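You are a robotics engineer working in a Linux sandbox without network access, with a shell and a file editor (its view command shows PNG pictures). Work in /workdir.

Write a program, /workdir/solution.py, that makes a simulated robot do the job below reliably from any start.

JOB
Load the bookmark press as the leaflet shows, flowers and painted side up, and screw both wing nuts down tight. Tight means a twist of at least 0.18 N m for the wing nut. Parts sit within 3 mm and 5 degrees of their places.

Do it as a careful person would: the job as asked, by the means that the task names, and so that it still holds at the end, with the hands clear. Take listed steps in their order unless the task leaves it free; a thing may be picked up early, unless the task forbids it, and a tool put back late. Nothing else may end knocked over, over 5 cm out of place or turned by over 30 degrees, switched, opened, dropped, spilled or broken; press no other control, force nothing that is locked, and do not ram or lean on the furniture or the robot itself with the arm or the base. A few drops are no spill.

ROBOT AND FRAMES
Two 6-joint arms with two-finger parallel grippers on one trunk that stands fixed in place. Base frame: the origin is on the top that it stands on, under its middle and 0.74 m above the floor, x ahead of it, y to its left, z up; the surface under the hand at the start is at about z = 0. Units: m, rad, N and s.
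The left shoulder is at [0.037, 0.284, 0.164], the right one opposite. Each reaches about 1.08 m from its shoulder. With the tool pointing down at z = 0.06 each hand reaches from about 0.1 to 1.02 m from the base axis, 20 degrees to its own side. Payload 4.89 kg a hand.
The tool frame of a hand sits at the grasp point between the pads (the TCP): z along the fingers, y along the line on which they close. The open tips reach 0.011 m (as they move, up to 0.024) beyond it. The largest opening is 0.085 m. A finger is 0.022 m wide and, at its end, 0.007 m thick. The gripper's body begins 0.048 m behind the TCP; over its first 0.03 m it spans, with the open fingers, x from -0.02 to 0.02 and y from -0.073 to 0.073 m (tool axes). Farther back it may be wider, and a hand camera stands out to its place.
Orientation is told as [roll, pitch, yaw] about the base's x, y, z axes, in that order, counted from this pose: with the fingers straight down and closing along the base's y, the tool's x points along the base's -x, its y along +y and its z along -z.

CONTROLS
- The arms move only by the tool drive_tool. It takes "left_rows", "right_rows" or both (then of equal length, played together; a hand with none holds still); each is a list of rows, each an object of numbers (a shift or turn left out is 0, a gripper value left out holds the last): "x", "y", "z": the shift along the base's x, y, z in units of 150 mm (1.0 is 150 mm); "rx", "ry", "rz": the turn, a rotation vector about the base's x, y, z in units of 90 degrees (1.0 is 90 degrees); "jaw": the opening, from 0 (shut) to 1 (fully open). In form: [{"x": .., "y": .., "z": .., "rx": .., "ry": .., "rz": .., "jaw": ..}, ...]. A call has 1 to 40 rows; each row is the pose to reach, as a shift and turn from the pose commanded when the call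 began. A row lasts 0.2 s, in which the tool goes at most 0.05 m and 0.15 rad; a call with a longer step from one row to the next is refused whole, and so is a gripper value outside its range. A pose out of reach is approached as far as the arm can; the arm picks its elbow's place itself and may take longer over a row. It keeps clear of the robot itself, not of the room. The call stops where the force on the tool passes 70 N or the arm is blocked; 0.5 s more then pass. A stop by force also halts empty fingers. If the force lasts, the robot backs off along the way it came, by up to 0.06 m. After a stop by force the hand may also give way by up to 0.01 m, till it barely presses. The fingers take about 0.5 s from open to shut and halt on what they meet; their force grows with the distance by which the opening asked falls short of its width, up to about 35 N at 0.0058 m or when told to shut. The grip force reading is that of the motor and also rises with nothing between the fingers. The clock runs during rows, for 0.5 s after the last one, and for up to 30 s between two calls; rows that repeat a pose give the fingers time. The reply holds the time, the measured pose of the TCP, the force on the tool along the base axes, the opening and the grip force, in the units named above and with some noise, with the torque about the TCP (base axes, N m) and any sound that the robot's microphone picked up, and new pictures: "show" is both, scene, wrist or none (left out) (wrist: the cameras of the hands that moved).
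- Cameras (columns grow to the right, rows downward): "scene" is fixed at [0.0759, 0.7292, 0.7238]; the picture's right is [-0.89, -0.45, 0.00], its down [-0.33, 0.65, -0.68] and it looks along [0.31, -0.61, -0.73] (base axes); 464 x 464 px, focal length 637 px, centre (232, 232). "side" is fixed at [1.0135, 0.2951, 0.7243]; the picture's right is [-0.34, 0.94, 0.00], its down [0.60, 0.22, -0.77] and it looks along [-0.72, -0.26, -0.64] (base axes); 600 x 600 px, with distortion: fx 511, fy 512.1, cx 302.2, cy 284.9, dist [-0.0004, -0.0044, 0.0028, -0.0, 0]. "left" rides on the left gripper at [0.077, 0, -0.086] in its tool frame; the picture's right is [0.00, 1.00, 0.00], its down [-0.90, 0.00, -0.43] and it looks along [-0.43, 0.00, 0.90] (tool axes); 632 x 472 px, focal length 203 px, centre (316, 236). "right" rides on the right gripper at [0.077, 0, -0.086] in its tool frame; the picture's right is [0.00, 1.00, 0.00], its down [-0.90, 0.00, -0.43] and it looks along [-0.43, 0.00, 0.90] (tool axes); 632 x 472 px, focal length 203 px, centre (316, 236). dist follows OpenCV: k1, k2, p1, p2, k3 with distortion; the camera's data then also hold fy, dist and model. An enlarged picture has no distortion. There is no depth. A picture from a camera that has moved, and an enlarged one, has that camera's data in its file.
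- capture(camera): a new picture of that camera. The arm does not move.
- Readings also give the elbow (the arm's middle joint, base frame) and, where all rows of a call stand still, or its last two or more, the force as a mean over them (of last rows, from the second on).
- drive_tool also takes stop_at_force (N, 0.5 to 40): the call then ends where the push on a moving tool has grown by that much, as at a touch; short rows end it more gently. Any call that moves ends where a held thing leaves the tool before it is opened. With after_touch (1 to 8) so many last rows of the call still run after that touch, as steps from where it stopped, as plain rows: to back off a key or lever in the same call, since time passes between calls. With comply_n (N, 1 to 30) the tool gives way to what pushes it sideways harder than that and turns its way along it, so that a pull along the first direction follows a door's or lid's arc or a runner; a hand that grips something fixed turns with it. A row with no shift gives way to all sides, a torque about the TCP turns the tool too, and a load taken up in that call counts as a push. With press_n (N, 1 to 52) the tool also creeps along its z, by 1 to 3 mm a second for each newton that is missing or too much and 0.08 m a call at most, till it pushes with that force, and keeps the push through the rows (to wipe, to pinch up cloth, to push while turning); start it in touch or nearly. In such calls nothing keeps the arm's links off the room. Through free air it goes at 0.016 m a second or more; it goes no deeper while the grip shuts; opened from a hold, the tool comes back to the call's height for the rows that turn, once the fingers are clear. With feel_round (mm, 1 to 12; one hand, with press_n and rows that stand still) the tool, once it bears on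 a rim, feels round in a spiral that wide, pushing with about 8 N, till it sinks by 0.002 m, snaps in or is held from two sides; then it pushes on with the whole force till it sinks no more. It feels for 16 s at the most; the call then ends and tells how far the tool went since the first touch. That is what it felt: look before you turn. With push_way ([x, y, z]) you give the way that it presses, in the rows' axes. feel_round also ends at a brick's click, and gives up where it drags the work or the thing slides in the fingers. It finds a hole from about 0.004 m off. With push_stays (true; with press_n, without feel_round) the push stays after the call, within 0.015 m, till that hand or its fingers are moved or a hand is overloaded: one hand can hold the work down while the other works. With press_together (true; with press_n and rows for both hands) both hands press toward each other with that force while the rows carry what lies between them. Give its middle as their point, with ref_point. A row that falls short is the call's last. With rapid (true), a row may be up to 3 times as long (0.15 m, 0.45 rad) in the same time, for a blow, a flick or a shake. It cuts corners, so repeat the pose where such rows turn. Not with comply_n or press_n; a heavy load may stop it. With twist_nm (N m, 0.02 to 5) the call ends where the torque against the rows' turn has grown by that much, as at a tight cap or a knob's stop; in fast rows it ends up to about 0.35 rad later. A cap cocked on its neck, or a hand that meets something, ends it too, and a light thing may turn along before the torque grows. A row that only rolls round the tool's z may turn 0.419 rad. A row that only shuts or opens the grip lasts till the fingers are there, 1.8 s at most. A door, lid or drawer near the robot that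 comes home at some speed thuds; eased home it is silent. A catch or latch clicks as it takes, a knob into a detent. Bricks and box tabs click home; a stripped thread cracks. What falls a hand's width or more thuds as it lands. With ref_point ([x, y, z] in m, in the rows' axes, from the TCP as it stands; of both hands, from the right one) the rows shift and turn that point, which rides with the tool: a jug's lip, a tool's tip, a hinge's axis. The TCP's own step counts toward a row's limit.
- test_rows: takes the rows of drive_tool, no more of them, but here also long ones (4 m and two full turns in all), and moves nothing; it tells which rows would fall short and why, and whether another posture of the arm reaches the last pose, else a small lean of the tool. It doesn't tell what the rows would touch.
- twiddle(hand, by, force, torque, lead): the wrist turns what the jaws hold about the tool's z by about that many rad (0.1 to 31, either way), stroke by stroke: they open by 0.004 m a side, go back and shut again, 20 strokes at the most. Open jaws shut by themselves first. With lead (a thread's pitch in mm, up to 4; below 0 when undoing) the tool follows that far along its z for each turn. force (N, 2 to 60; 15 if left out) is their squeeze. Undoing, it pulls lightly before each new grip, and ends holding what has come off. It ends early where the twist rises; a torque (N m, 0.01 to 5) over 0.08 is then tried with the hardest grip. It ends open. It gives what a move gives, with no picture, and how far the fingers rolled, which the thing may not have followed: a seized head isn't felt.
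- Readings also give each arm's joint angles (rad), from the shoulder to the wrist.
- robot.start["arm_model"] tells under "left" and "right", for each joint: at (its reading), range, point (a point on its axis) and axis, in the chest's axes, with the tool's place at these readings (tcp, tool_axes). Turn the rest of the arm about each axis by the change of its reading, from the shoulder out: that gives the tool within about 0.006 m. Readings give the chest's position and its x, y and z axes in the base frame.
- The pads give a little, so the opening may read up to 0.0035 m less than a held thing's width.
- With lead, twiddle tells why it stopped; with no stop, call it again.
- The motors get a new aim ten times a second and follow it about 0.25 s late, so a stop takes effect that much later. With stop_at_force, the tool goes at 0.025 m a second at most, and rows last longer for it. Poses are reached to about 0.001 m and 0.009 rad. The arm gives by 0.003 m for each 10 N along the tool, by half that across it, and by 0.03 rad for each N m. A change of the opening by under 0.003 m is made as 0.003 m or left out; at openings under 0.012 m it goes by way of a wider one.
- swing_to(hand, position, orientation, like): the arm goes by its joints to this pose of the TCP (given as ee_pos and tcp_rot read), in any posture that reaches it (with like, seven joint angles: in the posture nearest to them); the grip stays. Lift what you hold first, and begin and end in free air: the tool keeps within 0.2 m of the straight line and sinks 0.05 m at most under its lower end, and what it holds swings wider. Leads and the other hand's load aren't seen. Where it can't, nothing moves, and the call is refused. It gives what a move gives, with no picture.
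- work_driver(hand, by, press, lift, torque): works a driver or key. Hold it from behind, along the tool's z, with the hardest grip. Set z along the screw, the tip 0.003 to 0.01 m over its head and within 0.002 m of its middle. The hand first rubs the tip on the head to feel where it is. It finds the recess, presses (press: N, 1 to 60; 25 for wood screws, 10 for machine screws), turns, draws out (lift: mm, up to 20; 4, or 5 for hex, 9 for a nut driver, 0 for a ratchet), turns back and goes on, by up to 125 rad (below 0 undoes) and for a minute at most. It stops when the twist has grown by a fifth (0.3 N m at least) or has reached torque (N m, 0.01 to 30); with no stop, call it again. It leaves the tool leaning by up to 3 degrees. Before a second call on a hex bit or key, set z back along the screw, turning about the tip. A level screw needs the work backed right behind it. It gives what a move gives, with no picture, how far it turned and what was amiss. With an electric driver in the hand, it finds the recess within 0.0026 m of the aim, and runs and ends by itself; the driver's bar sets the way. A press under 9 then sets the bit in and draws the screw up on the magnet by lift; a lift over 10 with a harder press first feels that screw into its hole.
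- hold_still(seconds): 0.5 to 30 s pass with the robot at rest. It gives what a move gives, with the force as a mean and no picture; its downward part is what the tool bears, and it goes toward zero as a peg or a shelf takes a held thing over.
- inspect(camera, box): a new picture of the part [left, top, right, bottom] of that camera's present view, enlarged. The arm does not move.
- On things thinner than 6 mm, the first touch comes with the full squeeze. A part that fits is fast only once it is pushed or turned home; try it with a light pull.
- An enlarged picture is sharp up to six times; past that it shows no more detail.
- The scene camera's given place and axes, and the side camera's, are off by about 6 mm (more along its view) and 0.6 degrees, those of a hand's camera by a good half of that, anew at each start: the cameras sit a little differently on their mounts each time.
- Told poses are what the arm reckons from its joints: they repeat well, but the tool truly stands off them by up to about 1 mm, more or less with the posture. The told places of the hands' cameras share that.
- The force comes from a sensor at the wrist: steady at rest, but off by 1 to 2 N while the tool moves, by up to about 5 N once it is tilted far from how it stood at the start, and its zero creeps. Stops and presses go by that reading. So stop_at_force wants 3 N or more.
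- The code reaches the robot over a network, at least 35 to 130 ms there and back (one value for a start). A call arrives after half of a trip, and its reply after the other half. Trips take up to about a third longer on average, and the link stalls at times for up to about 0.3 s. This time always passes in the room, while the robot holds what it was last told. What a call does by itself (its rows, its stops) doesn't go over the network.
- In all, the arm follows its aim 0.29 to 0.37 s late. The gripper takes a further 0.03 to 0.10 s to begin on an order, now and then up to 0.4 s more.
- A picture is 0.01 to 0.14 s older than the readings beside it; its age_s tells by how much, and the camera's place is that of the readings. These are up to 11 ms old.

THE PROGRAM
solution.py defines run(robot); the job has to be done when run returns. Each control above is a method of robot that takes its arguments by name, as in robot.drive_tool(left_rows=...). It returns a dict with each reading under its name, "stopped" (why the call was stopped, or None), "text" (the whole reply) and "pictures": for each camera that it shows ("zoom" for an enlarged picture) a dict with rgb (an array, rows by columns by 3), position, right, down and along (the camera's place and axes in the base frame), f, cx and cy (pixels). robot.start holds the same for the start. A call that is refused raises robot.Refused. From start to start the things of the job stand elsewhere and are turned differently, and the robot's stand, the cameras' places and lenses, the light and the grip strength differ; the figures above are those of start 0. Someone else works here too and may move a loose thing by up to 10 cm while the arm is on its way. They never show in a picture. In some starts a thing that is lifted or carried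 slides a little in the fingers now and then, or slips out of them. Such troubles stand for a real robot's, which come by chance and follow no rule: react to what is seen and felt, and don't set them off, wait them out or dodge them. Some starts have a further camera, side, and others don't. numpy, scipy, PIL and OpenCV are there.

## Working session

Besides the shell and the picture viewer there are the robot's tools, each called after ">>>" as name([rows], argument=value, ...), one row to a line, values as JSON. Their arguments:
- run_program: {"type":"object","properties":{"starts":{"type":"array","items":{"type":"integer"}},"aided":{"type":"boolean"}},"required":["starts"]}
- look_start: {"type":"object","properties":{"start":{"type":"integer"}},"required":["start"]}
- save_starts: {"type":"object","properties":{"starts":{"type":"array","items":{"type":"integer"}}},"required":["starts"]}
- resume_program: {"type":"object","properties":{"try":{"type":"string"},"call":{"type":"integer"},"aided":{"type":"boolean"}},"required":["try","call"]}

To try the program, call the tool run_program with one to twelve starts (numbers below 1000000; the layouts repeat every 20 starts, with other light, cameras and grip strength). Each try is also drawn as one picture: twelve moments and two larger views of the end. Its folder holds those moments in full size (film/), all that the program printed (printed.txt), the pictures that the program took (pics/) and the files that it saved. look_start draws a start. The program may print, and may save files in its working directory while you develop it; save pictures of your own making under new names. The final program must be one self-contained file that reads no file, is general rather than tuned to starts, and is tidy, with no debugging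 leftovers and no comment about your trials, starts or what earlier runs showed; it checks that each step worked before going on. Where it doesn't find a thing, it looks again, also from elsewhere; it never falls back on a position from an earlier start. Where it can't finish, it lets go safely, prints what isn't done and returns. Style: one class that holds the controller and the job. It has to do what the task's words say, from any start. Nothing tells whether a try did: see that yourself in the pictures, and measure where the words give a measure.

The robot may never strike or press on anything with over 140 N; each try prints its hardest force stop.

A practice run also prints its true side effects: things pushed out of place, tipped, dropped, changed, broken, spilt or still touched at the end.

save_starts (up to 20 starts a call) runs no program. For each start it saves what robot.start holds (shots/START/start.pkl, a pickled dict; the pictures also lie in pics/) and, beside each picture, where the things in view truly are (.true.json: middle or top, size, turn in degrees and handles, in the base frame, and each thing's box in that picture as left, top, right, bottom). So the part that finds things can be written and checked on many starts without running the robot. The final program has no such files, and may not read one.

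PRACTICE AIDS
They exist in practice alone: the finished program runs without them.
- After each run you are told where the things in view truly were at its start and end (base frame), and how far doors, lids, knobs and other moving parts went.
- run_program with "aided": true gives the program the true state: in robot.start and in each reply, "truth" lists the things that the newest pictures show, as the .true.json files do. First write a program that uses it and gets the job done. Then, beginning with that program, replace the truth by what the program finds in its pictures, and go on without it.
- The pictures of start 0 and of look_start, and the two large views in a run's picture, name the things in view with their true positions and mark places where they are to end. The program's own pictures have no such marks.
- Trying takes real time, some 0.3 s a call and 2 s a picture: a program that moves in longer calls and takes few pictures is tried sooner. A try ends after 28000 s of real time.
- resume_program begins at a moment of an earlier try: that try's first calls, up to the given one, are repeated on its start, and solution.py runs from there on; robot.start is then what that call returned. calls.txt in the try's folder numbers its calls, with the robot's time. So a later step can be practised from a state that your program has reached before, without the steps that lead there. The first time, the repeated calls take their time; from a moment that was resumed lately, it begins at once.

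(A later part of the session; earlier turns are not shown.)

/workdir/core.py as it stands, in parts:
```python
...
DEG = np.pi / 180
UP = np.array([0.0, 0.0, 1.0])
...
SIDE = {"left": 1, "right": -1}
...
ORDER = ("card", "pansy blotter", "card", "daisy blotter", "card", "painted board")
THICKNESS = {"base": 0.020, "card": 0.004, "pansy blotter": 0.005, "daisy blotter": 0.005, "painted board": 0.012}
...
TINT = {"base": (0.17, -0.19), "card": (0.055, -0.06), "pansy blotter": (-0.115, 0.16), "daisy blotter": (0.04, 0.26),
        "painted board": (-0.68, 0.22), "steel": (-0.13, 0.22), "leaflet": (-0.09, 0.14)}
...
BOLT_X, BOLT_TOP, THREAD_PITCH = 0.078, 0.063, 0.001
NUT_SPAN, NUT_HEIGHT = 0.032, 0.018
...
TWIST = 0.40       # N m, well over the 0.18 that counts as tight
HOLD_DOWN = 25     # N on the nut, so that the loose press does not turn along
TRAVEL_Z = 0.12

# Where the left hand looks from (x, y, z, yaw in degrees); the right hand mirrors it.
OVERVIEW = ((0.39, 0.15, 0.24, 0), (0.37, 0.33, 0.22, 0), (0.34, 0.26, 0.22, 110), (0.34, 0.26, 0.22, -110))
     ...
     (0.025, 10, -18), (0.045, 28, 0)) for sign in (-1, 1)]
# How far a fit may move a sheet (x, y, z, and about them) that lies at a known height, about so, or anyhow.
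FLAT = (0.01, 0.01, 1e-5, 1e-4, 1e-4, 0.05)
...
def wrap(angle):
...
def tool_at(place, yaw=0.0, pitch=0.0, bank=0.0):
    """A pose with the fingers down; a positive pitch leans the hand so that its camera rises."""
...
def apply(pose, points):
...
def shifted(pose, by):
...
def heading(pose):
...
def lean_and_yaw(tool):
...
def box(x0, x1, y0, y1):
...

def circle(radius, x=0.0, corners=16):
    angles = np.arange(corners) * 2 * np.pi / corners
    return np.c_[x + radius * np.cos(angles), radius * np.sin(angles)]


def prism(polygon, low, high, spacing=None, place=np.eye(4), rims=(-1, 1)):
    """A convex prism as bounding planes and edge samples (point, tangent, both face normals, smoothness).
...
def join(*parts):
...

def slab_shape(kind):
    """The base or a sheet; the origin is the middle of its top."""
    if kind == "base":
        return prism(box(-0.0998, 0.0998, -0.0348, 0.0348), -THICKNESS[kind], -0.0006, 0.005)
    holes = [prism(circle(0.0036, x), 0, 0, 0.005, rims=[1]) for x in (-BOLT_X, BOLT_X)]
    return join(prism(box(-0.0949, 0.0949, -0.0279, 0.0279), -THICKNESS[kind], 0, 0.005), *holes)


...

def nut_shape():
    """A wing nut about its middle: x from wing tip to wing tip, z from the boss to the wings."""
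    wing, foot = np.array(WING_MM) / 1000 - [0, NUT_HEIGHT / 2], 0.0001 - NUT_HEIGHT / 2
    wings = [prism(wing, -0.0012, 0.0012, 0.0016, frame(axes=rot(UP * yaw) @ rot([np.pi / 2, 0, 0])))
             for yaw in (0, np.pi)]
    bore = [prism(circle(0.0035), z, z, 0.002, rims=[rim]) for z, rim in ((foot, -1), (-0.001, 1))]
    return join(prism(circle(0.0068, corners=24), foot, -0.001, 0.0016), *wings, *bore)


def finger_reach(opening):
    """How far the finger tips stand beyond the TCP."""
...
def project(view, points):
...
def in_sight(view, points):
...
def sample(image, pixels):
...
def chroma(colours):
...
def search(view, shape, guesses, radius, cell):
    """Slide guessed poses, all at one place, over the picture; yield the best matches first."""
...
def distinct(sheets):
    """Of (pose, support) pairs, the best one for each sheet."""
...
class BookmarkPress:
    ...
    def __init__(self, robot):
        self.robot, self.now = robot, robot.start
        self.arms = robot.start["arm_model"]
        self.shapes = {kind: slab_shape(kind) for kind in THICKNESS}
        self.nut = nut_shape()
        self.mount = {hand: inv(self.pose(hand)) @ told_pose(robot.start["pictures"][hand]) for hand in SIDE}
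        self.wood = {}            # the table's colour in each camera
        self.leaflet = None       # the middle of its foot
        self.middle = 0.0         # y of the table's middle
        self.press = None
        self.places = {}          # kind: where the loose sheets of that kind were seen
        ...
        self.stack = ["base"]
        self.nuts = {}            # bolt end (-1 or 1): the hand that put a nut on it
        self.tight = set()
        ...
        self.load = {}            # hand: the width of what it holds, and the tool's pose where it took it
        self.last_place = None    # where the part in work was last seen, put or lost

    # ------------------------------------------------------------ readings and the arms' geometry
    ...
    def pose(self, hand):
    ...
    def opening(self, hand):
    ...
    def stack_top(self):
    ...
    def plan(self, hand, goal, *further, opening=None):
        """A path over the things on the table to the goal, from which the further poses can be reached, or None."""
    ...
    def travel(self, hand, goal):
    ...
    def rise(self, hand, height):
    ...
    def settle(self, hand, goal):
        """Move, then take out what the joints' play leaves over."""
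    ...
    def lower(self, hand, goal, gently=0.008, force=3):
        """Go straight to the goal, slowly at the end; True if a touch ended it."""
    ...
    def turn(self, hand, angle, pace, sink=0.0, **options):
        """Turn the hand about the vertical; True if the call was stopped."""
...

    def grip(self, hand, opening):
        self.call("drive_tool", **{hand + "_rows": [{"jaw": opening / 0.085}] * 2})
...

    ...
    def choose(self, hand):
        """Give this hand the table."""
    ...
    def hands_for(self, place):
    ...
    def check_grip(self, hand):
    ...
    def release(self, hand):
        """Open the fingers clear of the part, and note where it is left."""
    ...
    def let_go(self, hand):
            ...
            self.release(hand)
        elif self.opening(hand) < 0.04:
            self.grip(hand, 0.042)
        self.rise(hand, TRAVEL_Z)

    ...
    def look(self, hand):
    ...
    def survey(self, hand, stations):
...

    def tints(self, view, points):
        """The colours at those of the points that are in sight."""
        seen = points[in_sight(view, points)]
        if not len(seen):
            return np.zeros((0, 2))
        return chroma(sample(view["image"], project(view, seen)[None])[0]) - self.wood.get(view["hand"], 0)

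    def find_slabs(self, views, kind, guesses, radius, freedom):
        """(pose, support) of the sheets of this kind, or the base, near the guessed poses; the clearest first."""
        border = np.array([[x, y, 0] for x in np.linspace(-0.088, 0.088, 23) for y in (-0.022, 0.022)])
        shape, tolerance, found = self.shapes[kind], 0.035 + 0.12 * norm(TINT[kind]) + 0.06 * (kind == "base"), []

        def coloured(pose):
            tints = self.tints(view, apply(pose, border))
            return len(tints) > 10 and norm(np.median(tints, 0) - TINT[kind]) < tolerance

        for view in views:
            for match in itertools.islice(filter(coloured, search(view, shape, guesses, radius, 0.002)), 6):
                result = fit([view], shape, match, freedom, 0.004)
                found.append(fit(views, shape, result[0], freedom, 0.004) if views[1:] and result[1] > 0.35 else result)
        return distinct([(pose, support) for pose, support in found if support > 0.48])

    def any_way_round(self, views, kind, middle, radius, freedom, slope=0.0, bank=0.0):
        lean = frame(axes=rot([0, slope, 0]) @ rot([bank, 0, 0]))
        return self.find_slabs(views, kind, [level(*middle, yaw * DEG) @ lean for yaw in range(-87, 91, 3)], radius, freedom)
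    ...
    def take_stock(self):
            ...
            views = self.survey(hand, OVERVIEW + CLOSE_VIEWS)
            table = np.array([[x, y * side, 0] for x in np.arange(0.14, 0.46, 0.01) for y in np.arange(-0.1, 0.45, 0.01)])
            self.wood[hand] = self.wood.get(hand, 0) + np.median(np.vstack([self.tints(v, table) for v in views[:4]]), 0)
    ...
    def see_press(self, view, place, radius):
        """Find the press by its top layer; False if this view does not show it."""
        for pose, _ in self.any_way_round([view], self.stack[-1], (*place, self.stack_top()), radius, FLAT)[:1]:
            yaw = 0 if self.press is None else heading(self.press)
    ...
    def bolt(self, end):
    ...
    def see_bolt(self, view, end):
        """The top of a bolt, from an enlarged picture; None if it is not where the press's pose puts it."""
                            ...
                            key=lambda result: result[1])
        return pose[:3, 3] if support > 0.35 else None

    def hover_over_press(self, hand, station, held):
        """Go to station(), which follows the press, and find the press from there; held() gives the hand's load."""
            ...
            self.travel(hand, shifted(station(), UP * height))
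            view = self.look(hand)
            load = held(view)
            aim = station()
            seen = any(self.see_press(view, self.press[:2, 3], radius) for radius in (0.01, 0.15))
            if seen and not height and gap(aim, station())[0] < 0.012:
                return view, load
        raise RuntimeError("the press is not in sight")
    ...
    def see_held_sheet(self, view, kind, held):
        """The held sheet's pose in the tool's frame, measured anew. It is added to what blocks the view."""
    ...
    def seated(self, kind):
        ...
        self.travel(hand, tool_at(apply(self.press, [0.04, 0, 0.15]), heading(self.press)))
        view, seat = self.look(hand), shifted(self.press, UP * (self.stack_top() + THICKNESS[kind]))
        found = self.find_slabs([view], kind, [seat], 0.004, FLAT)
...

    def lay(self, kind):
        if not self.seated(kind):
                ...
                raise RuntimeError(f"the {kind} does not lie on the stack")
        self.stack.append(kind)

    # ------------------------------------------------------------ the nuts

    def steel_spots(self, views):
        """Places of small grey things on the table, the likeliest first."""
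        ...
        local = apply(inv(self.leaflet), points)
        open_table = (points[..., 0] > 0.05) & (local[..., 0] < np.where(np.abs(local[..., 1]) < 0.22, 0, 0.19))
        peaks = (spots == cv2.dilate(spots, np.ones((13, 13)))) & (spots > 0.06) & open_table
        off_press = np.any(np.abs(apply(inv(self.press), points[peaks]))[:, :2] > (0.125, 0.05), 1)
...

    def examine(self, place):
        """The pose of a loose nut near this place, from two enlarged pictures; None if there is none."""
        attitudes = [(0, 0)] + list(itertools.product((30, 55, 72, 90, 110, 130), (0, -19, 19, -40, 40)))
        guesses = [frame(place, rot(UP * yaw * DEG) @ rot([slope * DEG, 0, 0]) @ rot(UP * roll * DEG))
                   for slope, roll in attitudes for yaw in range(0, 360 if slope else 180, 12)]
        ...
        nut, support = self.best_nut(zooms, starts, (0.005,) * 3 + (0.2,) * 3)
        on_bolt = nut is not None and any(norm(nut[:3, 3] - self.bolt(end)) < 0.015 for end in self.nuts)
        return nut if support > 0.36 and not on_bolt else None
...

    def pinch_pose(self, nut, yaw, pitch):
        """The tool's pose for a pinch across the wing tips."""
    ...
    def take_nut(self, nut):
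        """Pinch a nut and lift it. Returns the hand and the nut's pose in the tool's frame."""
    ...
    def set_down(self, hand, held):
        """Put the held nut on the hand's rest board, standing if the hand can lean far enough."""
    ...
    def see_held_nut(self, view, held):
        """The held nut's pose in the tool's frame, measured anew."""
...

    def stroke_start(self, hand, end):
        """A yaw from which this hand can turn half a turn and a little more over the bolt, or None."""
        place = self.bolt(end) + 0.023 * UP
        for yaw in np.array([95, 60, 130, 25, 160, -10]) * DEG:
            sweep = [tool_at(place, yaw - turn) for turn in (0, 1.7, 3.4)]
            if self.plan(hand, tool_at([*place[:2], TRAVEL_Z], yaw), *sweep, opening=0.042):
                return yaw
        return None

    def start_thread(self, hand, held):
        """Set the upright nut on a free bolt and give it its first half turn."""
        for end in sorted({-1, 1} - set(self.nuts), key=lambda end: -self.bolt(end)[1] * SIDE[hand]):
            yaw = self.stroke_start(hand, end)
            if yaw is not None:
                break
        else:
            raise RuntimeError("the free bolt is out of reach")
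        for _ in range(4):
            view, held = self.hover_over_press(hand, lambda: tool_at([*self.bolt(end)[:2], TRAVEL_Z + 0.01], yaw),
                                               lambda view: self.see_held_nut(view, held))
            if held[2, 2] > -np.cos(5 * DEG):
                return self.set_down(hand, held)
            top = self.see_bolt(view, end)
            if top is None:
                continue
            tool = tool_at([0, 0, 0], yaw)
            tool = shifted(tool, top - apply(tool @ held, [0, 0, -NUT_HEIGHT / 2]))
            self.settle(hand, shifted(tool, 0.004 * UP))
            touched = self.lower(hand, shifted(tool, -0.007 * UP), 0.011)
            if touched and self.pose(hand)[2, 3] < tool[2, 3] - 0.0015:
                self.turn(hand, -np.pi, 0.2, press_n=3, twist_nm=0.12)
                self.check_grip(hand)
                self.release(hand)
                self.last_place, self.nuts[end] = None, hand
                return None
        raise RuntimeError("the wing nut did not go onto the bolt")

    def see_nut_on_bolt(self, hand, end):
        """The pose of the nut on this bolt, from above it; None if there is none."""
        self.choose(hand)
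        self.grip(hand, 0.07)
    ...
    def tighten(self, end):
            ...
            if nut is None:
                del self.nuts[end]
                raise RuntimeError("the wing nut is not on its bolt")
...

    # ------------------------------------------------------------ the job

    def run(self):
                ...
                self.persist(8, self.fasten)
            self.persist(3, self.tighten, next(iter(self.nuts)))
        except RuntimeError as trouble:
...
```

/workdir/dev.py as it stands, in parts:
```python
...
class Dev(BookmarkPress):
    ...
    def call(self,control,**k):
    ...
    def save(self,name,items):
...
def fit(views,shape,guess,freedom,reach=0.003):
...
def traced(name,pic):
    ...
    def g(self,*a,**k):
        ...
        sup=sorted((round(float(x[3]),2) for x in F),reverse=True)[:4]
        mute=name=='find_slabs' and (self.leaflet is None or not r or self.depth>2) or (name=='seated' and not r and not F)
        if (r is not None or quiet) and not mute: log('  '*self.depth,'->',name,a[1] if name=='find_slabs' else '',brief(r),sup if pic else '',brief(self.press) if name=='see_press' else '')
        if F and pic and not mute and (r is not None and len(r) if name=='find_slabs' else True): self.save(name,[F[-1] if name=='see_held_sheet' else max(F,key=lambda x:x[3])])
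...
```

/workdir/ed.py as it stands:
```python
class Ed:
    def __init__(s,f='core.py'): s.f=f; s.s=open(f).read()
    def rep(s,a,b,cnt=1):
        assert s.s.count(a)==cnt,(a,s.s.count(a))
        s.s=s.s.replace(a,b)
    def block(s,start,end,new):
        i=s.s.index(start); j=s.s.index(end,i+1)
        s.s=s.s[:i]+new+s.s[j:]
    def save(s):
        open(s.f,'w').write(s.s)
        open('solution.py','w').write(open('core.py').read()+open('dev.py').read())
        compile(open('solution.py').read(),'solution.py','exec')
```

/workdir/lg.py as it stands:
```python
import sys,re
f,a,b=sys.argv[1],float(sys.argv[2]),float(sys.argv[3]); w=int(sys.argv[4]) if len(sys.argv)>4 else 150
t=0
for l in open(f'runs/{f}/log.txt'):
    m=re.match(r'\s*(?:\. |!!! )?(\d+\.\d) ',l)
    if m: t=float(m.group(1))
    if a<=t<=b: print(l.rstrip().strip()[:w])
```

View /workdir/v/a.png

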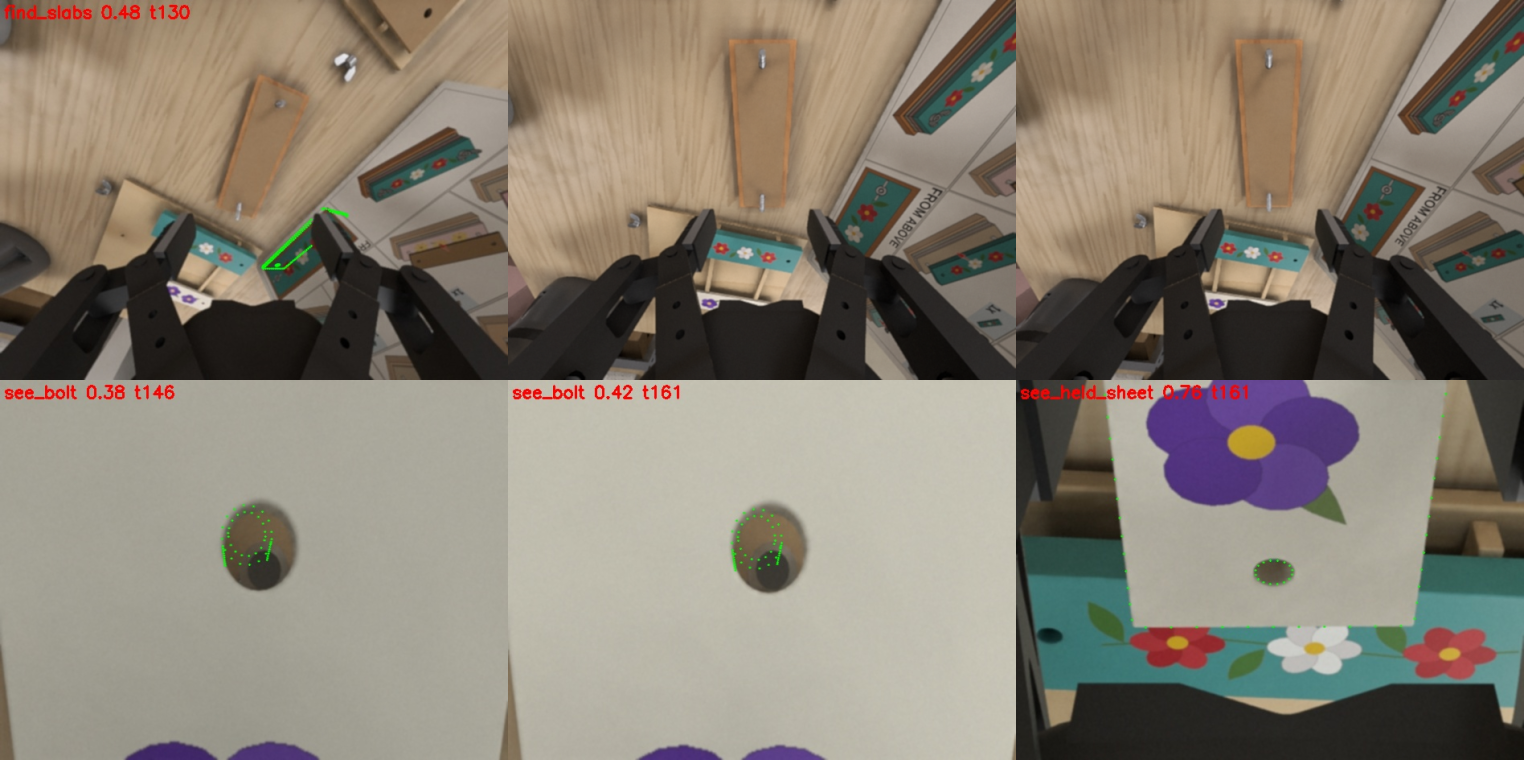

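```bash
cd /workdir; python3 lg.py 023_start12 405 630 135 | grep -v "see_press\|TEST" | awk '!/^\. [0-9.]+ \{.(press_n|twist)/ || NR%1==0' | cut -c1-135 | head -90
```

```text
405.9 take_sheet painted board [388.1 -151.1 30.4 h-0.1 t0.3]
-> find_slabs painted board (([388.1 -150.9 30.9 h-0.0 t0.1] 0.8143)) [0.81]
. 418.4 {'stop_at_force': 3}  [0.396, -0.1506, 0.0356] -0.002 F [0.3, -0.8, 0.4] Mz 0.02 w 0.066 []
-> take_sheet  (right [7.9 0.0 4.7 h179.9 t179.8])
421.3 slip_on right painted board [7.9 0.0 4.7 h179.9 t179.8]
-> see_held_sheet  [7.7 0.2 5.0 h-180.0 t179.8] [0.76, 0.73]
-> see_held_sheet  [7.7 0.2 5.0 h180.0 t179.8] [0.73, 0.71]
-> see_held_sheet  [7.7 0.2 5.0 h-180.0 t179.8] [0.76, 0.73]
-> see_bolt  [0.3577 0.108  0.063 ] [0.62, 0.33]
-> see_bolt  [ 0.3695 -0.0467  0.063 ] [0.57, 0.47, 0.35]
-> see_bolt  [0.3577 0.1081 0.063 ] [0.49, 0.46, 0.41]
-> see_held_sheet  [7.7 0.2 5.0 h180.0 t179.8] [0.79, 0.74]
. 440.6 {'stop_at_force': 4}  [0.3637, 0.0217, 0.0721] -1.494 F [-1.2, -0.3, -0.1] Mz 0.01 w 0.056 []
. 442.5 {'stop_at_force': 6}  [0.3644, 0.0225, 0.063] -1.494 F [0.2, 0.0, 0.2] Mz 0.0 w 0.056 []
TRUTH painted press board (0.364, 0.03, 0.052) -86.0 0
-> see_bolt  [0.358  0.1081 0.063 ] [0.69, 0.69]
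TRUTH painted press board (0.364, 0.03, 0.048) -86.0 0
-> find_slabs painted board (([363.6 30.1 54.0 h-85.6 t0.0] 0.5875)) [0.59]
-> see_bolt  [ 0.3695 -0.0469  0.063 ] [0.54, 0.53]
-> seated  True
445.8 fasten
445.8 find_nut
-> steel_spots  [[ 0.296   0.6442  0.012 ] [ 0.254   0.1192  0.012 ] [ 0.359   0.6442  0.012 ] [ 0.197  -0.1448  0.012 ] [ 0.086   0.48
466.5 examine [0.296  0.6442 0.012 ]
-> best_nut  (None 0) []
475.4 examine [0.254  0.1192 0.012 ]
-> best_nut  ([255.6 117.9 7.6 h112.9 t92.3] 0.5855) [0.59, 0.58, 0.58, 0.58]
-> examine  [255.6 117.9 7.6 h112.9 t92.3]
-> find_nut  [255.6 117.9 7.6 h112.9 t92.3]
485.0 take_nut [255.6 117.9 7.6 h112.9 t92.3]
-> best_nut  ([255.9 118.0 7.5 h112.6 t91.6] 0.624) [0.62, 0.62]
. 497.7 {'stop_at_force': 3}  [0.2617, 0.1202, 0.0247] -2.754 F [-0.5, 0.0, -0.4] Mz 0.01 w 0.0445 []
-> take_nut  (left [-6.2 0.0 17.2 h-90.3 t88.4])
500.5 set_down left [-6.2 0.0 17.2 h-90.3 t88.4]
. 511.2 {'stop_at_force': 3} row 14 (left hand): F by as muc [0.3188, 0.4075, 0.0318] 0.002 F [0.9, -1.1, 2.7] Mz -0.08 w 0.032 []
514.0 find_nut
514.0 examine [0.3047 0.4075 0.0201]
TRUTH wing nut (0.308, 0.408, 0.018) -91.0 0
-> best_nut  ([307.7 407.6 18.4 h89.0 t0.9] 0.5614) [0.56, 0.56, 0.56, 0.56]
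-> examine  [307.7 407.6 18.4 h89.0 t0.9]
-> find_nut  [307.7 407.6 18.4 h89.0 t0.9]
524.8 take_nut [307.7 407.6 18.4 h89.0 t0.9]
-> best_nut  ([307.9 407.7 18.4 h89.2 t0.5] 0.538) [0.54, 0.54]
. 540.1 {'stop_at_force': 3}  [0.3083, 0.4079, 0.041] 3.131 F [-0.5, 0.3, 0.2] Mz -0.01 w 0.0445 []
-> take_nut  (left [-0.4 0.0 22.6 h-89.8 t179.5])
542.8 start_thread left [-0.4 0.0 22.6 h-89.8 t179.5]
-> stroke_start  1.658
-> best_nut  ([356.3 108.4 106.6 h5.1 t1.2] 0.6466) [0.65, 0.65, 0.43, 0.36]
-> see_held_nut  [-0.5 -0.1 22.6 h-90.2 t178.7] [0.65, 0.65, 0.43, 0.36]
-> see_bolt  [0.3576 0.1078 0.063 ] [0.64, 0.29]
. 553.6 {'stop_at_force': 3} row 10 (left hand): F by as muc [0.3578, 0.1076, 0.0917] 1.658 F [-0.3, 0.7, 0.3] Mz 0.02 w 0.032 []
. 557.5 {'press_n': 3, 'twist_nm': 0.12}  [0.358, 0.1079, 0.0912] -1.485 F [0.6, 3.6, 2.8] Mz 0.02 w 0.032 []
559.2 tighten -1
559.2 see_nut_on_bolt left -1
-> stroke_start  1.658
TRUTH painted press board (0.364, 0.029, 0.048) -86.0 0
TRUTH wing nut (0.358, 0.108, 0.068) 5.0 0
-> best_nut  ([357.8 109.7 63.8 h3.6 t0.4] 0.3933) [0.39, 0.36, 0.36, 0.32]
-> see_nut_on_bolt  ([357.8 109.7 63.8 h3.6 t0.4] 1.658)
570.0 screw_down left [357.8 109.7 63.8 h3.6 t0.4] 1.658
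. 581.2 {'stop_at_force': 3}  [0.3583, 0.1096, 0.0899] 0.063 F [-0.8, 0.4, 0.1] Mz 0.02 w 0.0424 []
. 583.7 {'press_n': 25}  [0.3586, 0.1087, 0.092] -0.035 F [-5.6, -0.9, 23.5] Mz 0.03 w 0.0032 []
. 584.8 {'press_n': 25}  [0.3587, 0.1086, 0.0917] -0.136 F [-5.5, -1.5, 23.5] Mz 0.03 w 0.0032 []
. 586.0 {'press_n': 25}  [0.3586, 0.1085, 0.0914] -0.234 F [-5.3, -1.3, 23.5] Mz 0.01 w 0.0032 []
. 587.7 {'twist_nm': 0.09}  [0.3578, 0.1076, 0.091] -1.634 F [-8.1, -4.5, 24.0] Mz 0.02 w 0.0032 []
!!! 593.3 screw_down the fingers do not hold the wings
596.9 fasten
596.9 tighten -1
596.9 see_nut_on_bolt left -1
-> stroke_start  1.658
TRUTH bookmark press base (0.364, 0.031, 0.031) -86.0 0
TRUTH corrugated card (0.364, 0.032, 0.04) -86.0 0
TRUTH pansy blotter (0.365, 0.032, 0.026) -86.0 0
TRUTH corrugated card (0.365, 0.031, 0.022) -86.0 0
TRUTH daisy blotter (0.364, 0.031, 0.035) -86.0 0
TRUTH corrugated card (0.364, 0.031, 0.031) -86.0 0
TRUTH painted press board (0.365, 0.031, 0.048) -86.0 0
TRUTH wing nut (0.359, 0.109, 0.068) -94.0 0
-> best_nut  ([358.5 114.1 62.8 h86.8 t0.9] 0.3203) [0.32, 0.28, 0.27, 0.25]
-> see_nut_on_bolt  ([358.5 114.1 62.8 h86.8 t0.9] 1.658)
603.4 screw_down left [358.5 114.1 62.8 h86.8 t0.9] 1.658
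. 616.8 {'stop_at_force': 3}  [0.3584, 0.1146, 0.0889] 1.517 F [-0.9, 0.1, 0.2] Mz 0.0 w 0.042 []
!!! 618.3 screw_down the fingers do not hold the wings
621.9 fasten
621.9 tighten -1
621.9 see_nut_on_bolt left -1
-> stroke_start  1.658
TRUTH pansy blotter (0.364, 0.032, 0.026) -86.0 0
TRUTH corrugated card (0.364, 0.031, 0.022) -86.0 0
TRUTH daisy blotter (0.363, 0.031, 0.035) -86.0 0
```

```bash
cd /workdir; B=runs/023_start12; F=$(ls $B/*best_nut.jpg | sed -n '7,12p'); python3 mont.py v/a.png 3 360 $F; python3 lg.py 023_start12 628 1063 110 | grep "best_nut\|steel\|!!!\|TRUTH wing" | head -30
```

```text
!!! 628.4 tighten the wing nut is not on its bolt
-> steel_spots  [[ 0.296   0.6442  0.012 ] [ 0.353   0.6442  0.012 ] [ 0.197  -0.1448  0.012 ] [ 0.086   0.482
-> best_nut  (None 0) []
-> best_nut  (None 0) []
-> best_nut  ([193.4 -156.9 7.3 h82.7 t87.2] 0.5425) [0.54, 0.53, 0.53, 0.53]
-> best_nut  ([193.5 -157.3 7.3 h83.0 t87.6] 0.5685) [0.57, 0.56]
TRUTH wing nut (0.383, -0.319, 0.018) -89.0 0
-> best_nut  ([383.4 -318.7 17.8 h91.4 t0.8] 0.5175) [0.52, 0.51, 0.51, 0.51]
-> best_nut  ([383.6 -318.7 17.9 h91.3 t0.4] 0.5653) [0.57, 0.57]
-> best_nut  ([369.7 -46.5 107.1 h5.3 t1.0] 0.6302) [0.63, 0.63, 0.45, 0.4]
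TRUTH wing nut (0.369, -0.047, 0.068) 5.0 0
-> best_nut  ([369.4 -50.2 70.4 h8.2 t0.4] 0.2979) [0.3, 0.28, 0.28, 0.28]
!!! 771.6 tighten the wing nut is not on its bolt
-> steel_spots  [[ 0.296   0.6442  0.012 ] [ 0.353   0.6442  0.012 ] [ 0.086   0.4822  0.012 ] [ 0.542  -0.144
-> best_nut  (None 0) []
-> best_nut  (None 0) []
-> best_nut  (None 0) []
-> best_nut  ([555.1 -140.3 -5.5 h-12.5 t84.9] 0.2609) [0.26, 0.25, 0.24, 0.24]
-> best_nut  ([103.4 370.1 26.4 h37.1 t56.4] 0.3152) [0.32, 0.3, 0.29, 0.29]
-> best_nut  ([116.0 397.7 -5.9 h-75.7 t53.9] 0.2752) [0.28, 0.25, 0.25, 0.22]
-> steel_spots  [[ 0.368   0.1642  0.012 ] [ 0.365  -0.5558  0.012 ] [ 0.083  -0.4808  0.012 ] [ 0.086  -0.366
-> best_nut  ([365.0 144.5 14.0 h-170.6 t110.5] 0.2508) [0.25, 0.25, 0.25, 0.24]
-> best_nut  ([357.6 -566.4 -19.5 h146.4 t57.8] 0.3186) [0.32, 0.3, 0.3, 0.3]
-> best_nut  (None 0) []
-> best_nut  ([110.0 -374.0 33.7 h-21.6 t52.6] 0.31) [0.31, 0.31, 0.3, 0.3]
-> best_nut  ([365.5 71.4 44.6 h44.8 t98.1] 0.1767) [0.18, 0.17, 0.17, 0.17]
-> best_nut  ([367.2 0.6 8.5 h-74.8 t92.9] 0.1845) [0.18, 0.18, 0.18, 0.17]
!!! 940.6 find_nut no loose wing nut was found
-> steel_spots  [[ 0.296   0.6442  0.012 ] [ 0.353   0.6442  0.012 ] [ 0.086   0.4822  0.012 ] [ 0.539  -0.141
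-> best_nut  (None 0) []
```

View /workdir/v/a.png

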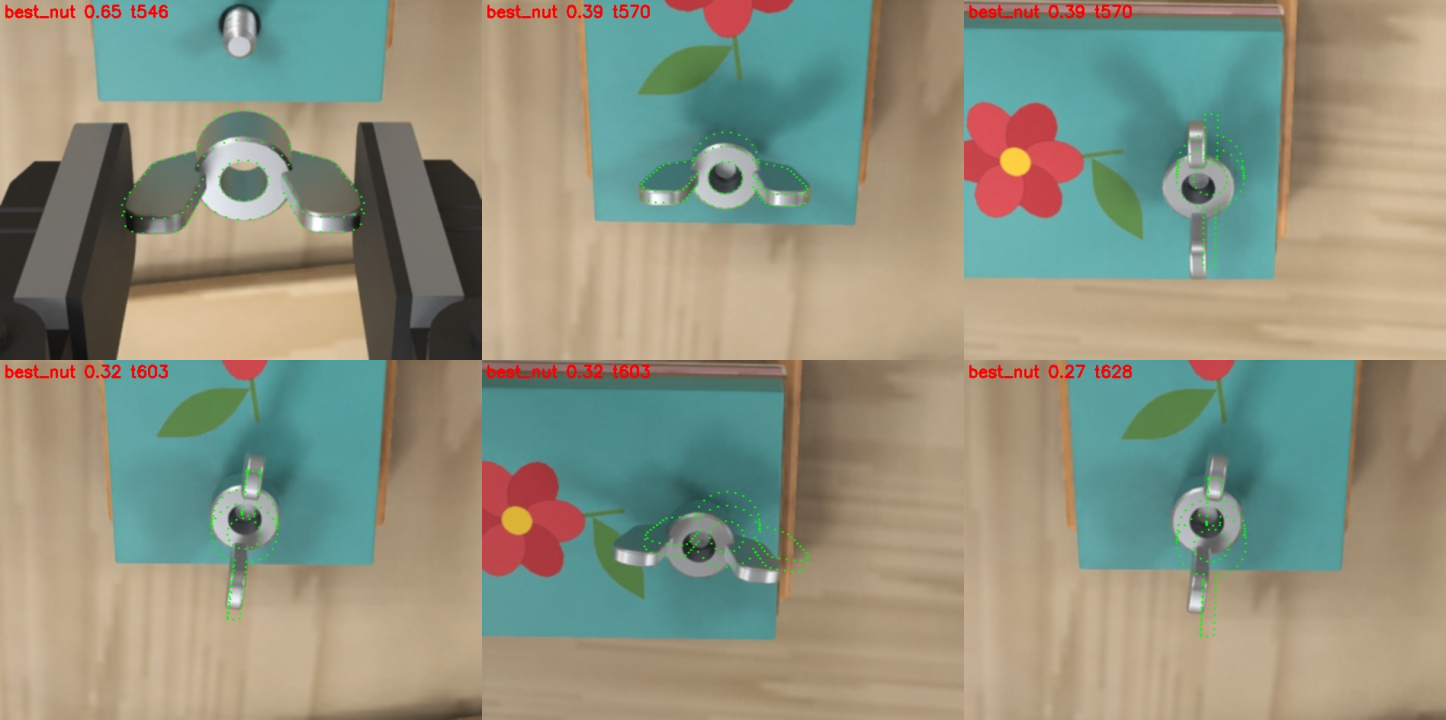

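```bash
cd /workdir; python3 - <<'E'
from ed import Ed
e=Ed()
e.block('''def slab_shape(''','''def nut_shape(''','''def sheet_shape(kind):
    """A sheet; the origin is the middle of its top."""
    holes = [prism(circle(0.0036, x), 0, 0, 0.005, rims=[1]) for x in (-BOLT_X, BOLT_X)]
    return join(prism(box(-0.0949, 0.0949, -0.0279, 0.0279), -THICKNESS[kind], 0, 0.005), *holes)


def press_shape(top):
    """The base with its bolts and a stack that ends at this height; the origin is the middle of that top."""
    bottom = THICKNESS["base"] - top
    parts = [prism(circle(0.003, x, 8), 0, BOLT_TOP - top, 0.005, rims=[1]) for x in (-BOLT_X, BOLT_X)]
    parts += [prism(box(-0.0949, 0.0949, -0.0279, 0.0279), bottom, 0, 0.005)] if bottom < 0 else []
    return join(prism(box(-0.0998, 0.0998, -0.0348, 0.0348), -top, bottom - 0.0006, 0.005), *parts)


def bolt_shape(length):
    """The free end of a bolt; the origin is the middle of its top."""
    return join(prism(circle(0.003), -length, -0.0008, 0.002, rims=[1]),
                prism(circle(0.0022), -0.0008, 0, 0.002, rims=[1]))


''')
e.rep('''        self.shapes = {kind: slab_shape(kind) for kind in THICKNESS}
''','''        self.shapes = {kind: sheet_shape(kind) for kind in ORDER} | {"press": press_shape(THICKNESS["base"])}
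''')
e.block('''    def tints(self''','''    def any_way_round(''','''    def tints(self, view, points):
        """The colours at those of the points that are in sight."""
        seen = points[in_sight(view, points)]
        if not len(seen):
            return np.zeros((0, 2))
        return chroma(sample(view["image"], project(view, seen)[None])[0]) - self.wood.get(view["hand"], 0)

    def coloured(self, view, kind, points):
        tints, tolerance = self.tints(view, points), 0.035 + 0.12 * norm(TINT[kind]) + 0.06 * (kind == "base")
        return len(tints) > len(points) / 4 and norm(np.median(tints, 0) - TINT[kind]) < tolerance

    def find_slabs(self, views, kind, guesses, radius, freedom):
        """(pose, support) of the sheets of this kind, or the press, near the guessed poses; the clearest first."""
        shape, face, found = self.shapes[kind], self.stack[-1] if kind == "press" else kind, []
        border = grid(np.linspace(-0.088, 0.088, 23), (-0.022, 0.022))
        for view in views:
            matches = (pose for pose in search(view, shape, guesses, radius, 0.002)
                       if self.coloured(view, face, apply(pose, border)))
            for match in itertools.islice(matches, 6):
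                result = fit([view], shape, match, freedom, 0.004)
                found.append(fit(views, shape, result[0], freedom, 0.004) if views[1:] and result[1] > 0.35 else result)
        return distinct([(pose, support) for pose, support in found if support > (0.4 if kind == "press" else 0.46)])

''')
e.rep('''def circle(radius''','''def grid(xs, ys):
    return np.array([[x, y, 0] for x in xs for y in ys])


def circle(radius''')
e.rep('''np.array([[x, y * side, 0] for x in np.arange(0.14, 0.46, 0.01) for y in np.arange(-0.1, 0.45, 0.01)])''','''grid(np.arange(0.14, 0.46, 0.01), side * np.arange(-0.1, 0.45, 0.01))''')
e.rep('''self.any_way_round([view], self.stack[-1], (*place''','''self.any_way_round([view], "press", (*place''')
e.rep('''        """Find the press by its top layer; False''','''        """Find the press near a place; False''')
e.rep("return pose[:3, 3] if support > 0.35 else None","return pose[:3, 3] if support > 0.42 else None")
e.rep('''            view = self.look(hand)
            through_hole = self.see_bolt(view, -1)
            if through_hole is not None:
                self.press = shifted(self.press, through_hole - self.bolt(-1))
            held = self.see_held_sheet(view, kind, held)
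''','''            held = self.see_held_sheet(self.look(hand), kind, held)
''')
e.block('''        view, seat = self.look(hand), shifted''','''    def lay(''','''        view, top = self.look(hand), shifted(self.press, UP * (self.stack_top() + THICKNESS[kind]))
        corners = [grid(x * np.linspace(0.06, 0.088, 8), (y * 0.019, y * 0.023)) for x in (-1, 1) for y in (-1, 1)]
        return (all(self.coloured(view, kind, apply(top, corner)) for corner in corners)
                and all(self.see_bolt(view, end) is not None for end in (-1, 1)))

''')
e.rep('''        self.stack.append(kind)
''','''        self.stack.append(kind)
        self.shapes["press"] = press_shape(self.stack_top())
''')
e.rep('''        open_table = (points[..., 0] > 0.05) & (local[..., 0] < np.where(np.abs(local[..., 1]) < 0.22, 0, 0.19))
''','''        open_table = (points[..., 0] > 0.05) & (np.abs(points[..., 1] - self.middle) < 0.57)
        open_table &= local[..., 0] < np.where(np.abs(local[..., 1]) < 0.22, 0, 0.19)
''')
e.rep('''    def examine(self, place):
        """The pose of a loose nut near this place, from two enlarged pictures; None if there is none."""
        attitudes = [(0, 0)] + list(itertools.product((30, 55, 72, 90, 110, 130), (0, -19, 19, -40, 40)))
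''','''    def examine(self, place, attitudes):
        """The pose of a nut near this place, from two enlarged pictures; None if there is none."""
''')
e.block('''        on_bolt = nut is not None''','''    def pinch_pose(''','''        return nut if support > 0.36 else None

    def find_nut(self):
        """The pose of a loose nut, looked for where it was last and then all over the table."""
        def places():
            if self.last_place is not None:
                over_press = np.all(np.abs(apply(inv(self.press), self.last_place)[:2]) < (0.1, 0.035))
                yield np.array([*self.last_place[:2], 0.012 + self.stack_top() * over_press])
            for hand in self.hands_for([0, 0] if self.last_place is None else self.last_place):
                views = self.survey(hand, OVERVIEW)
                self.see_press(views[0], self.press[:2, 3], 0.15)
                yield from self.steel_spots(views)

        for place in places():
            nut = self.examine(place, NUT_ATTITUDES)
            if nut is not None and all(norm(nut[:3, 3] - self.bolt(end)) > 0.015 for end in self.nuts):
                self.last_place = nut[:3, 3]
                return nut
        raise RuntimeError("no loose wing nut was found")

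''')
e.rep('''# How far a fit may move''','''# How a nut may lie: the slope of its bore and its roll about it, in degrees. The first is upright.
NUT_ATTITUDES = [(0, 0), *itertools.product((30, 55, 72, 90, 110, 130), (0, -19, 19, -40, 40))]
# How far a fit may move''')
e.block('''    def stroke_start(self''','''    # ------------------------------------------------------------ the job''','''    def stroke_start(self, hand, end):
        """A yaw from which this hand can turn half a turn and a little more over the bolt, or None."""
        place = self.bolt(end) + 0.023 * UP
        for yaw in np.array([95, 60, 130, 25, 160, -10]) * DEG:
            sweep = [tool_at(place, yaw - turn) for turn in (0, 1.7, 3.4)]
            if self.plan(hand, tool_at([*place[:2], TRAVEL_Z], yaw), *sweep, opening=0.042):
                return yaw
        return None

    def start_thread(self, hand, held):
        """Set the upright nut on a free bolt and give it its first half turn."""
        for end in sorted({-1, 1} - set(self.nuts), key=lambda end: -self.bolt(end)[1] * SIDE[hand]):
            yaw = self.stroke_start(hand, end)
            if yaw is not None:
                break
        else:
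            raise RuntimeError("the free bolt is out of reach")
        for _ in range(4):
            view, held = self.hover_over_press(hand, lambda: tool_at([*self.bolt(end)[:2], TRAVEL_Z + 0.01], yaw),
                                               lambda view: self.see_held_nut(view, held))
            if held[2, 2] > -np.cos(5 * DEG):
                return self.set_down(hand, held)
            top = self.see_bolt(view, end)
            if top is None:
                continue
            tool = tool_at([0, 0, 0], yaw)
            tool = shifted(tool, top - apply(tool @ held, [0, 0, -NUT_HEIGHT / 2]))
            self.settle(hand, shifted(tool, 0.004 * UP))
            touched = self.lower(hand, shifted(tool, -0.007 * UP), 0.011)
            if touched and self.pose(hand)[2, 3] < tool[2, 3] - 0.0015:
                self.turn(hand, -np.pi, 0.2, press_n=3, twist_nm=0.12)
                self.check_grip(hand)
                self.ease_off(hand)
                self.release(hand)
                self.rise(hand, TRAVEL_Z)
                self.last_place, self.nuts[end] = None, hand
                return None
        raise RuntimeError("the wing nut did not go onto the bolt")

    def see_nut_on_bolt(self, end):
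        """The pose of the nut on this bolt. If it is gone, the bolt counts as free again."""
        for _ in range(2):
            nut = self.examine(self.bolt(end) + 0.003 * UP, NUT_ATTITUDES[:1])
            self.see_press(self.look(self.active), self.press[:2, 3], 0.15)
            if nut is not None and norm((nut[:3, 3] - self.bolt(end))[:2]) < 0.005:
                return nut
        self.tight.discard(end)
        if self.see_bolt(self.look(self.active), end) is not None:
            del self.nuts[end]
        raise RuntimeError("the wing nut is not seen on its bolt")

    def grip_wings(self, hand):
        if not 0.0015 < self.grip(hand, 0) < 0.007:
            raise RuntimeError("the fingers do not hold the wings")

    def screw_down(self, hand, nut, top_yaw, seated):
        """Grip the wings by their faces, run the nut down stroke by stroke and tighten it."""
        yaw, end_yaw = top_yaw - (top_yaw - heading(nut)) % np.pi, top_yaw - np.pi - 0.2
        place = nut[:3, 3] + UP * (0.0018 + finger_reach(0.003))
        self.grip(hand, 0.042)
        self.travel(hand, tool_at(place + 0.02 * UP, yaw))
        self.settle(hand, tool_at(place + 0.012 * UP, yaw))
        if self.lower(hand, tool_at(place, yaw)):
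            raise RuntimeError("the fingers met something above the wing nut")
        unloaded, free_run = self.now[hand + "_moment"][2], nut[2, 3] - NUT_HEIGHT / 2 - self.stack_top()
        self.grip_wings(hand)
        slack = 0
        for _ in range(90):
            yaw += wrap(lean_and_yaw(self.pose(hand))[1] - yaw)
            if yaw - end_yaw < 0.15:
                self.ease_off(hand)
                self.grip(hand, 0.042)
                self.turn(hand, np.pi, 0.4)
                self.grip_wings(hand)
                yaw += np.pi
            elif not seated:
                angle = yaw - end_yaw - 0.05
                sink = angle / (2 * np.pi) * THREAD_PITCH
                seated = self.turn(hand, -angle, 0.3 if free_run > 0.002 else 0.12, sink, twist_nm=0.09)
                yaw, free_run, slack = yaw - angle / 2, free_run - sink, 0
            else:
                self.turn(hand, -0.1, 0.1, press_n=HOLD_DOWN)
                twist = self.now[hand + "_moment"][2] - unloaded
                if twist >= TWIST:
                    self.ease_off(hand)
                    self.grip(hand, 0.042)
                    self.rise(hand, TRAVEL_Z)
                    return
                slack += twist < 0.08
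                seated = slack < 4
                if not seated:
                    self.ease_off(hand)
        raise RuntimeError("the wing nut does not come tight")

    def tighten(self, end):
        """Screw the nut on this bolt tight, and see that it sits on the board."""
        nut = self.see_nut_on_bolt(end)
        for hand in self.hands_for(nut[:3, 3]):
            yaw = self.stroke_start(self.choose(hand), end)
            if yaw is not None:
                break
        else:
            raise RuntimeError("the wing nut on the bolt is out of reach")
        self.screw_down(hand, nut, yaw, end in self.tight)
        self.tight.discard(end)
        if self.see_nut_on_bolt(end)[2, 3] - NUT_HEIGHT / 2 > self.stack_top() + 0.002:
            raise RuntimeError("the wing nut has stopped above the board")
        self.tight.add(end)

    def fasten(self):
        """Bring one more nut onto a bolt, standing it up first if need be, and screw it tight."""
        for _ in range(6):
            for end in set(self.nuts) - self.tight:
                return self.tighten(end)
            hand, held = self.take_nut(self.find_nut())
            if held[2, 2] < -np.cos(5 * DEG):
                self.start_thread(hand, held)
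            else:
                self.set_down(hand, held)
        raise RuntimeError("the wing nut could not be stood up")

''')
e.rep("self.last_place, self.nuts[end] = None, hand","self.last_place = None\n                self.nuts.append(end)")
e.rep("del self.nuts[end]","self.nuts.remove(end)")
e.rep("self.nuts = {}            # bolt end (-1 or 1): the hand that put a nut on it","self.nuts = []            # the ends of the press (-1, 1) whose bolts bear a nut")
e.rep("next(iter(self.nuts))","self.nuts[0]")
e.rep('''    def grip(self''','''    def ease_off(self, hand):
        """Give way to the force on the hand, so that it does not spring when it opens."""
        give = np.array(self.now[hand + "_ft_force"]) * ARM_GIVE
        if norm(give) > 0.0008:
            self.call("drive_tool", **{hand + "_rows": [dict(zip("xyz", (give / 0.15).tolist()))] * 2})

    def grip(self''')
e.rep("TRAVEL_Z = 0.12\n","TRAVEL_Z = 0.12\nARM_GIVE = (0.00015, 0.00015, 0.0003)   # m per N, with the fingers down\n")
e.rep('''        elif self.opening(hand) < 0.04:
''','''        elif self.opening(hand) < 0.04:
            self.ease_off(hand)
''')
e.save()
d=Ed('dev.py')
d.rep("self.leaflet is None or not r or self.depth>2","self.leaflet is None or not r or self.depth>2 or a[1]=='press'")
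d.rep("sup if pic else '',","sup if pic or name=='see_press' else '',")
d.save()
E
```

```text
(no output)
```

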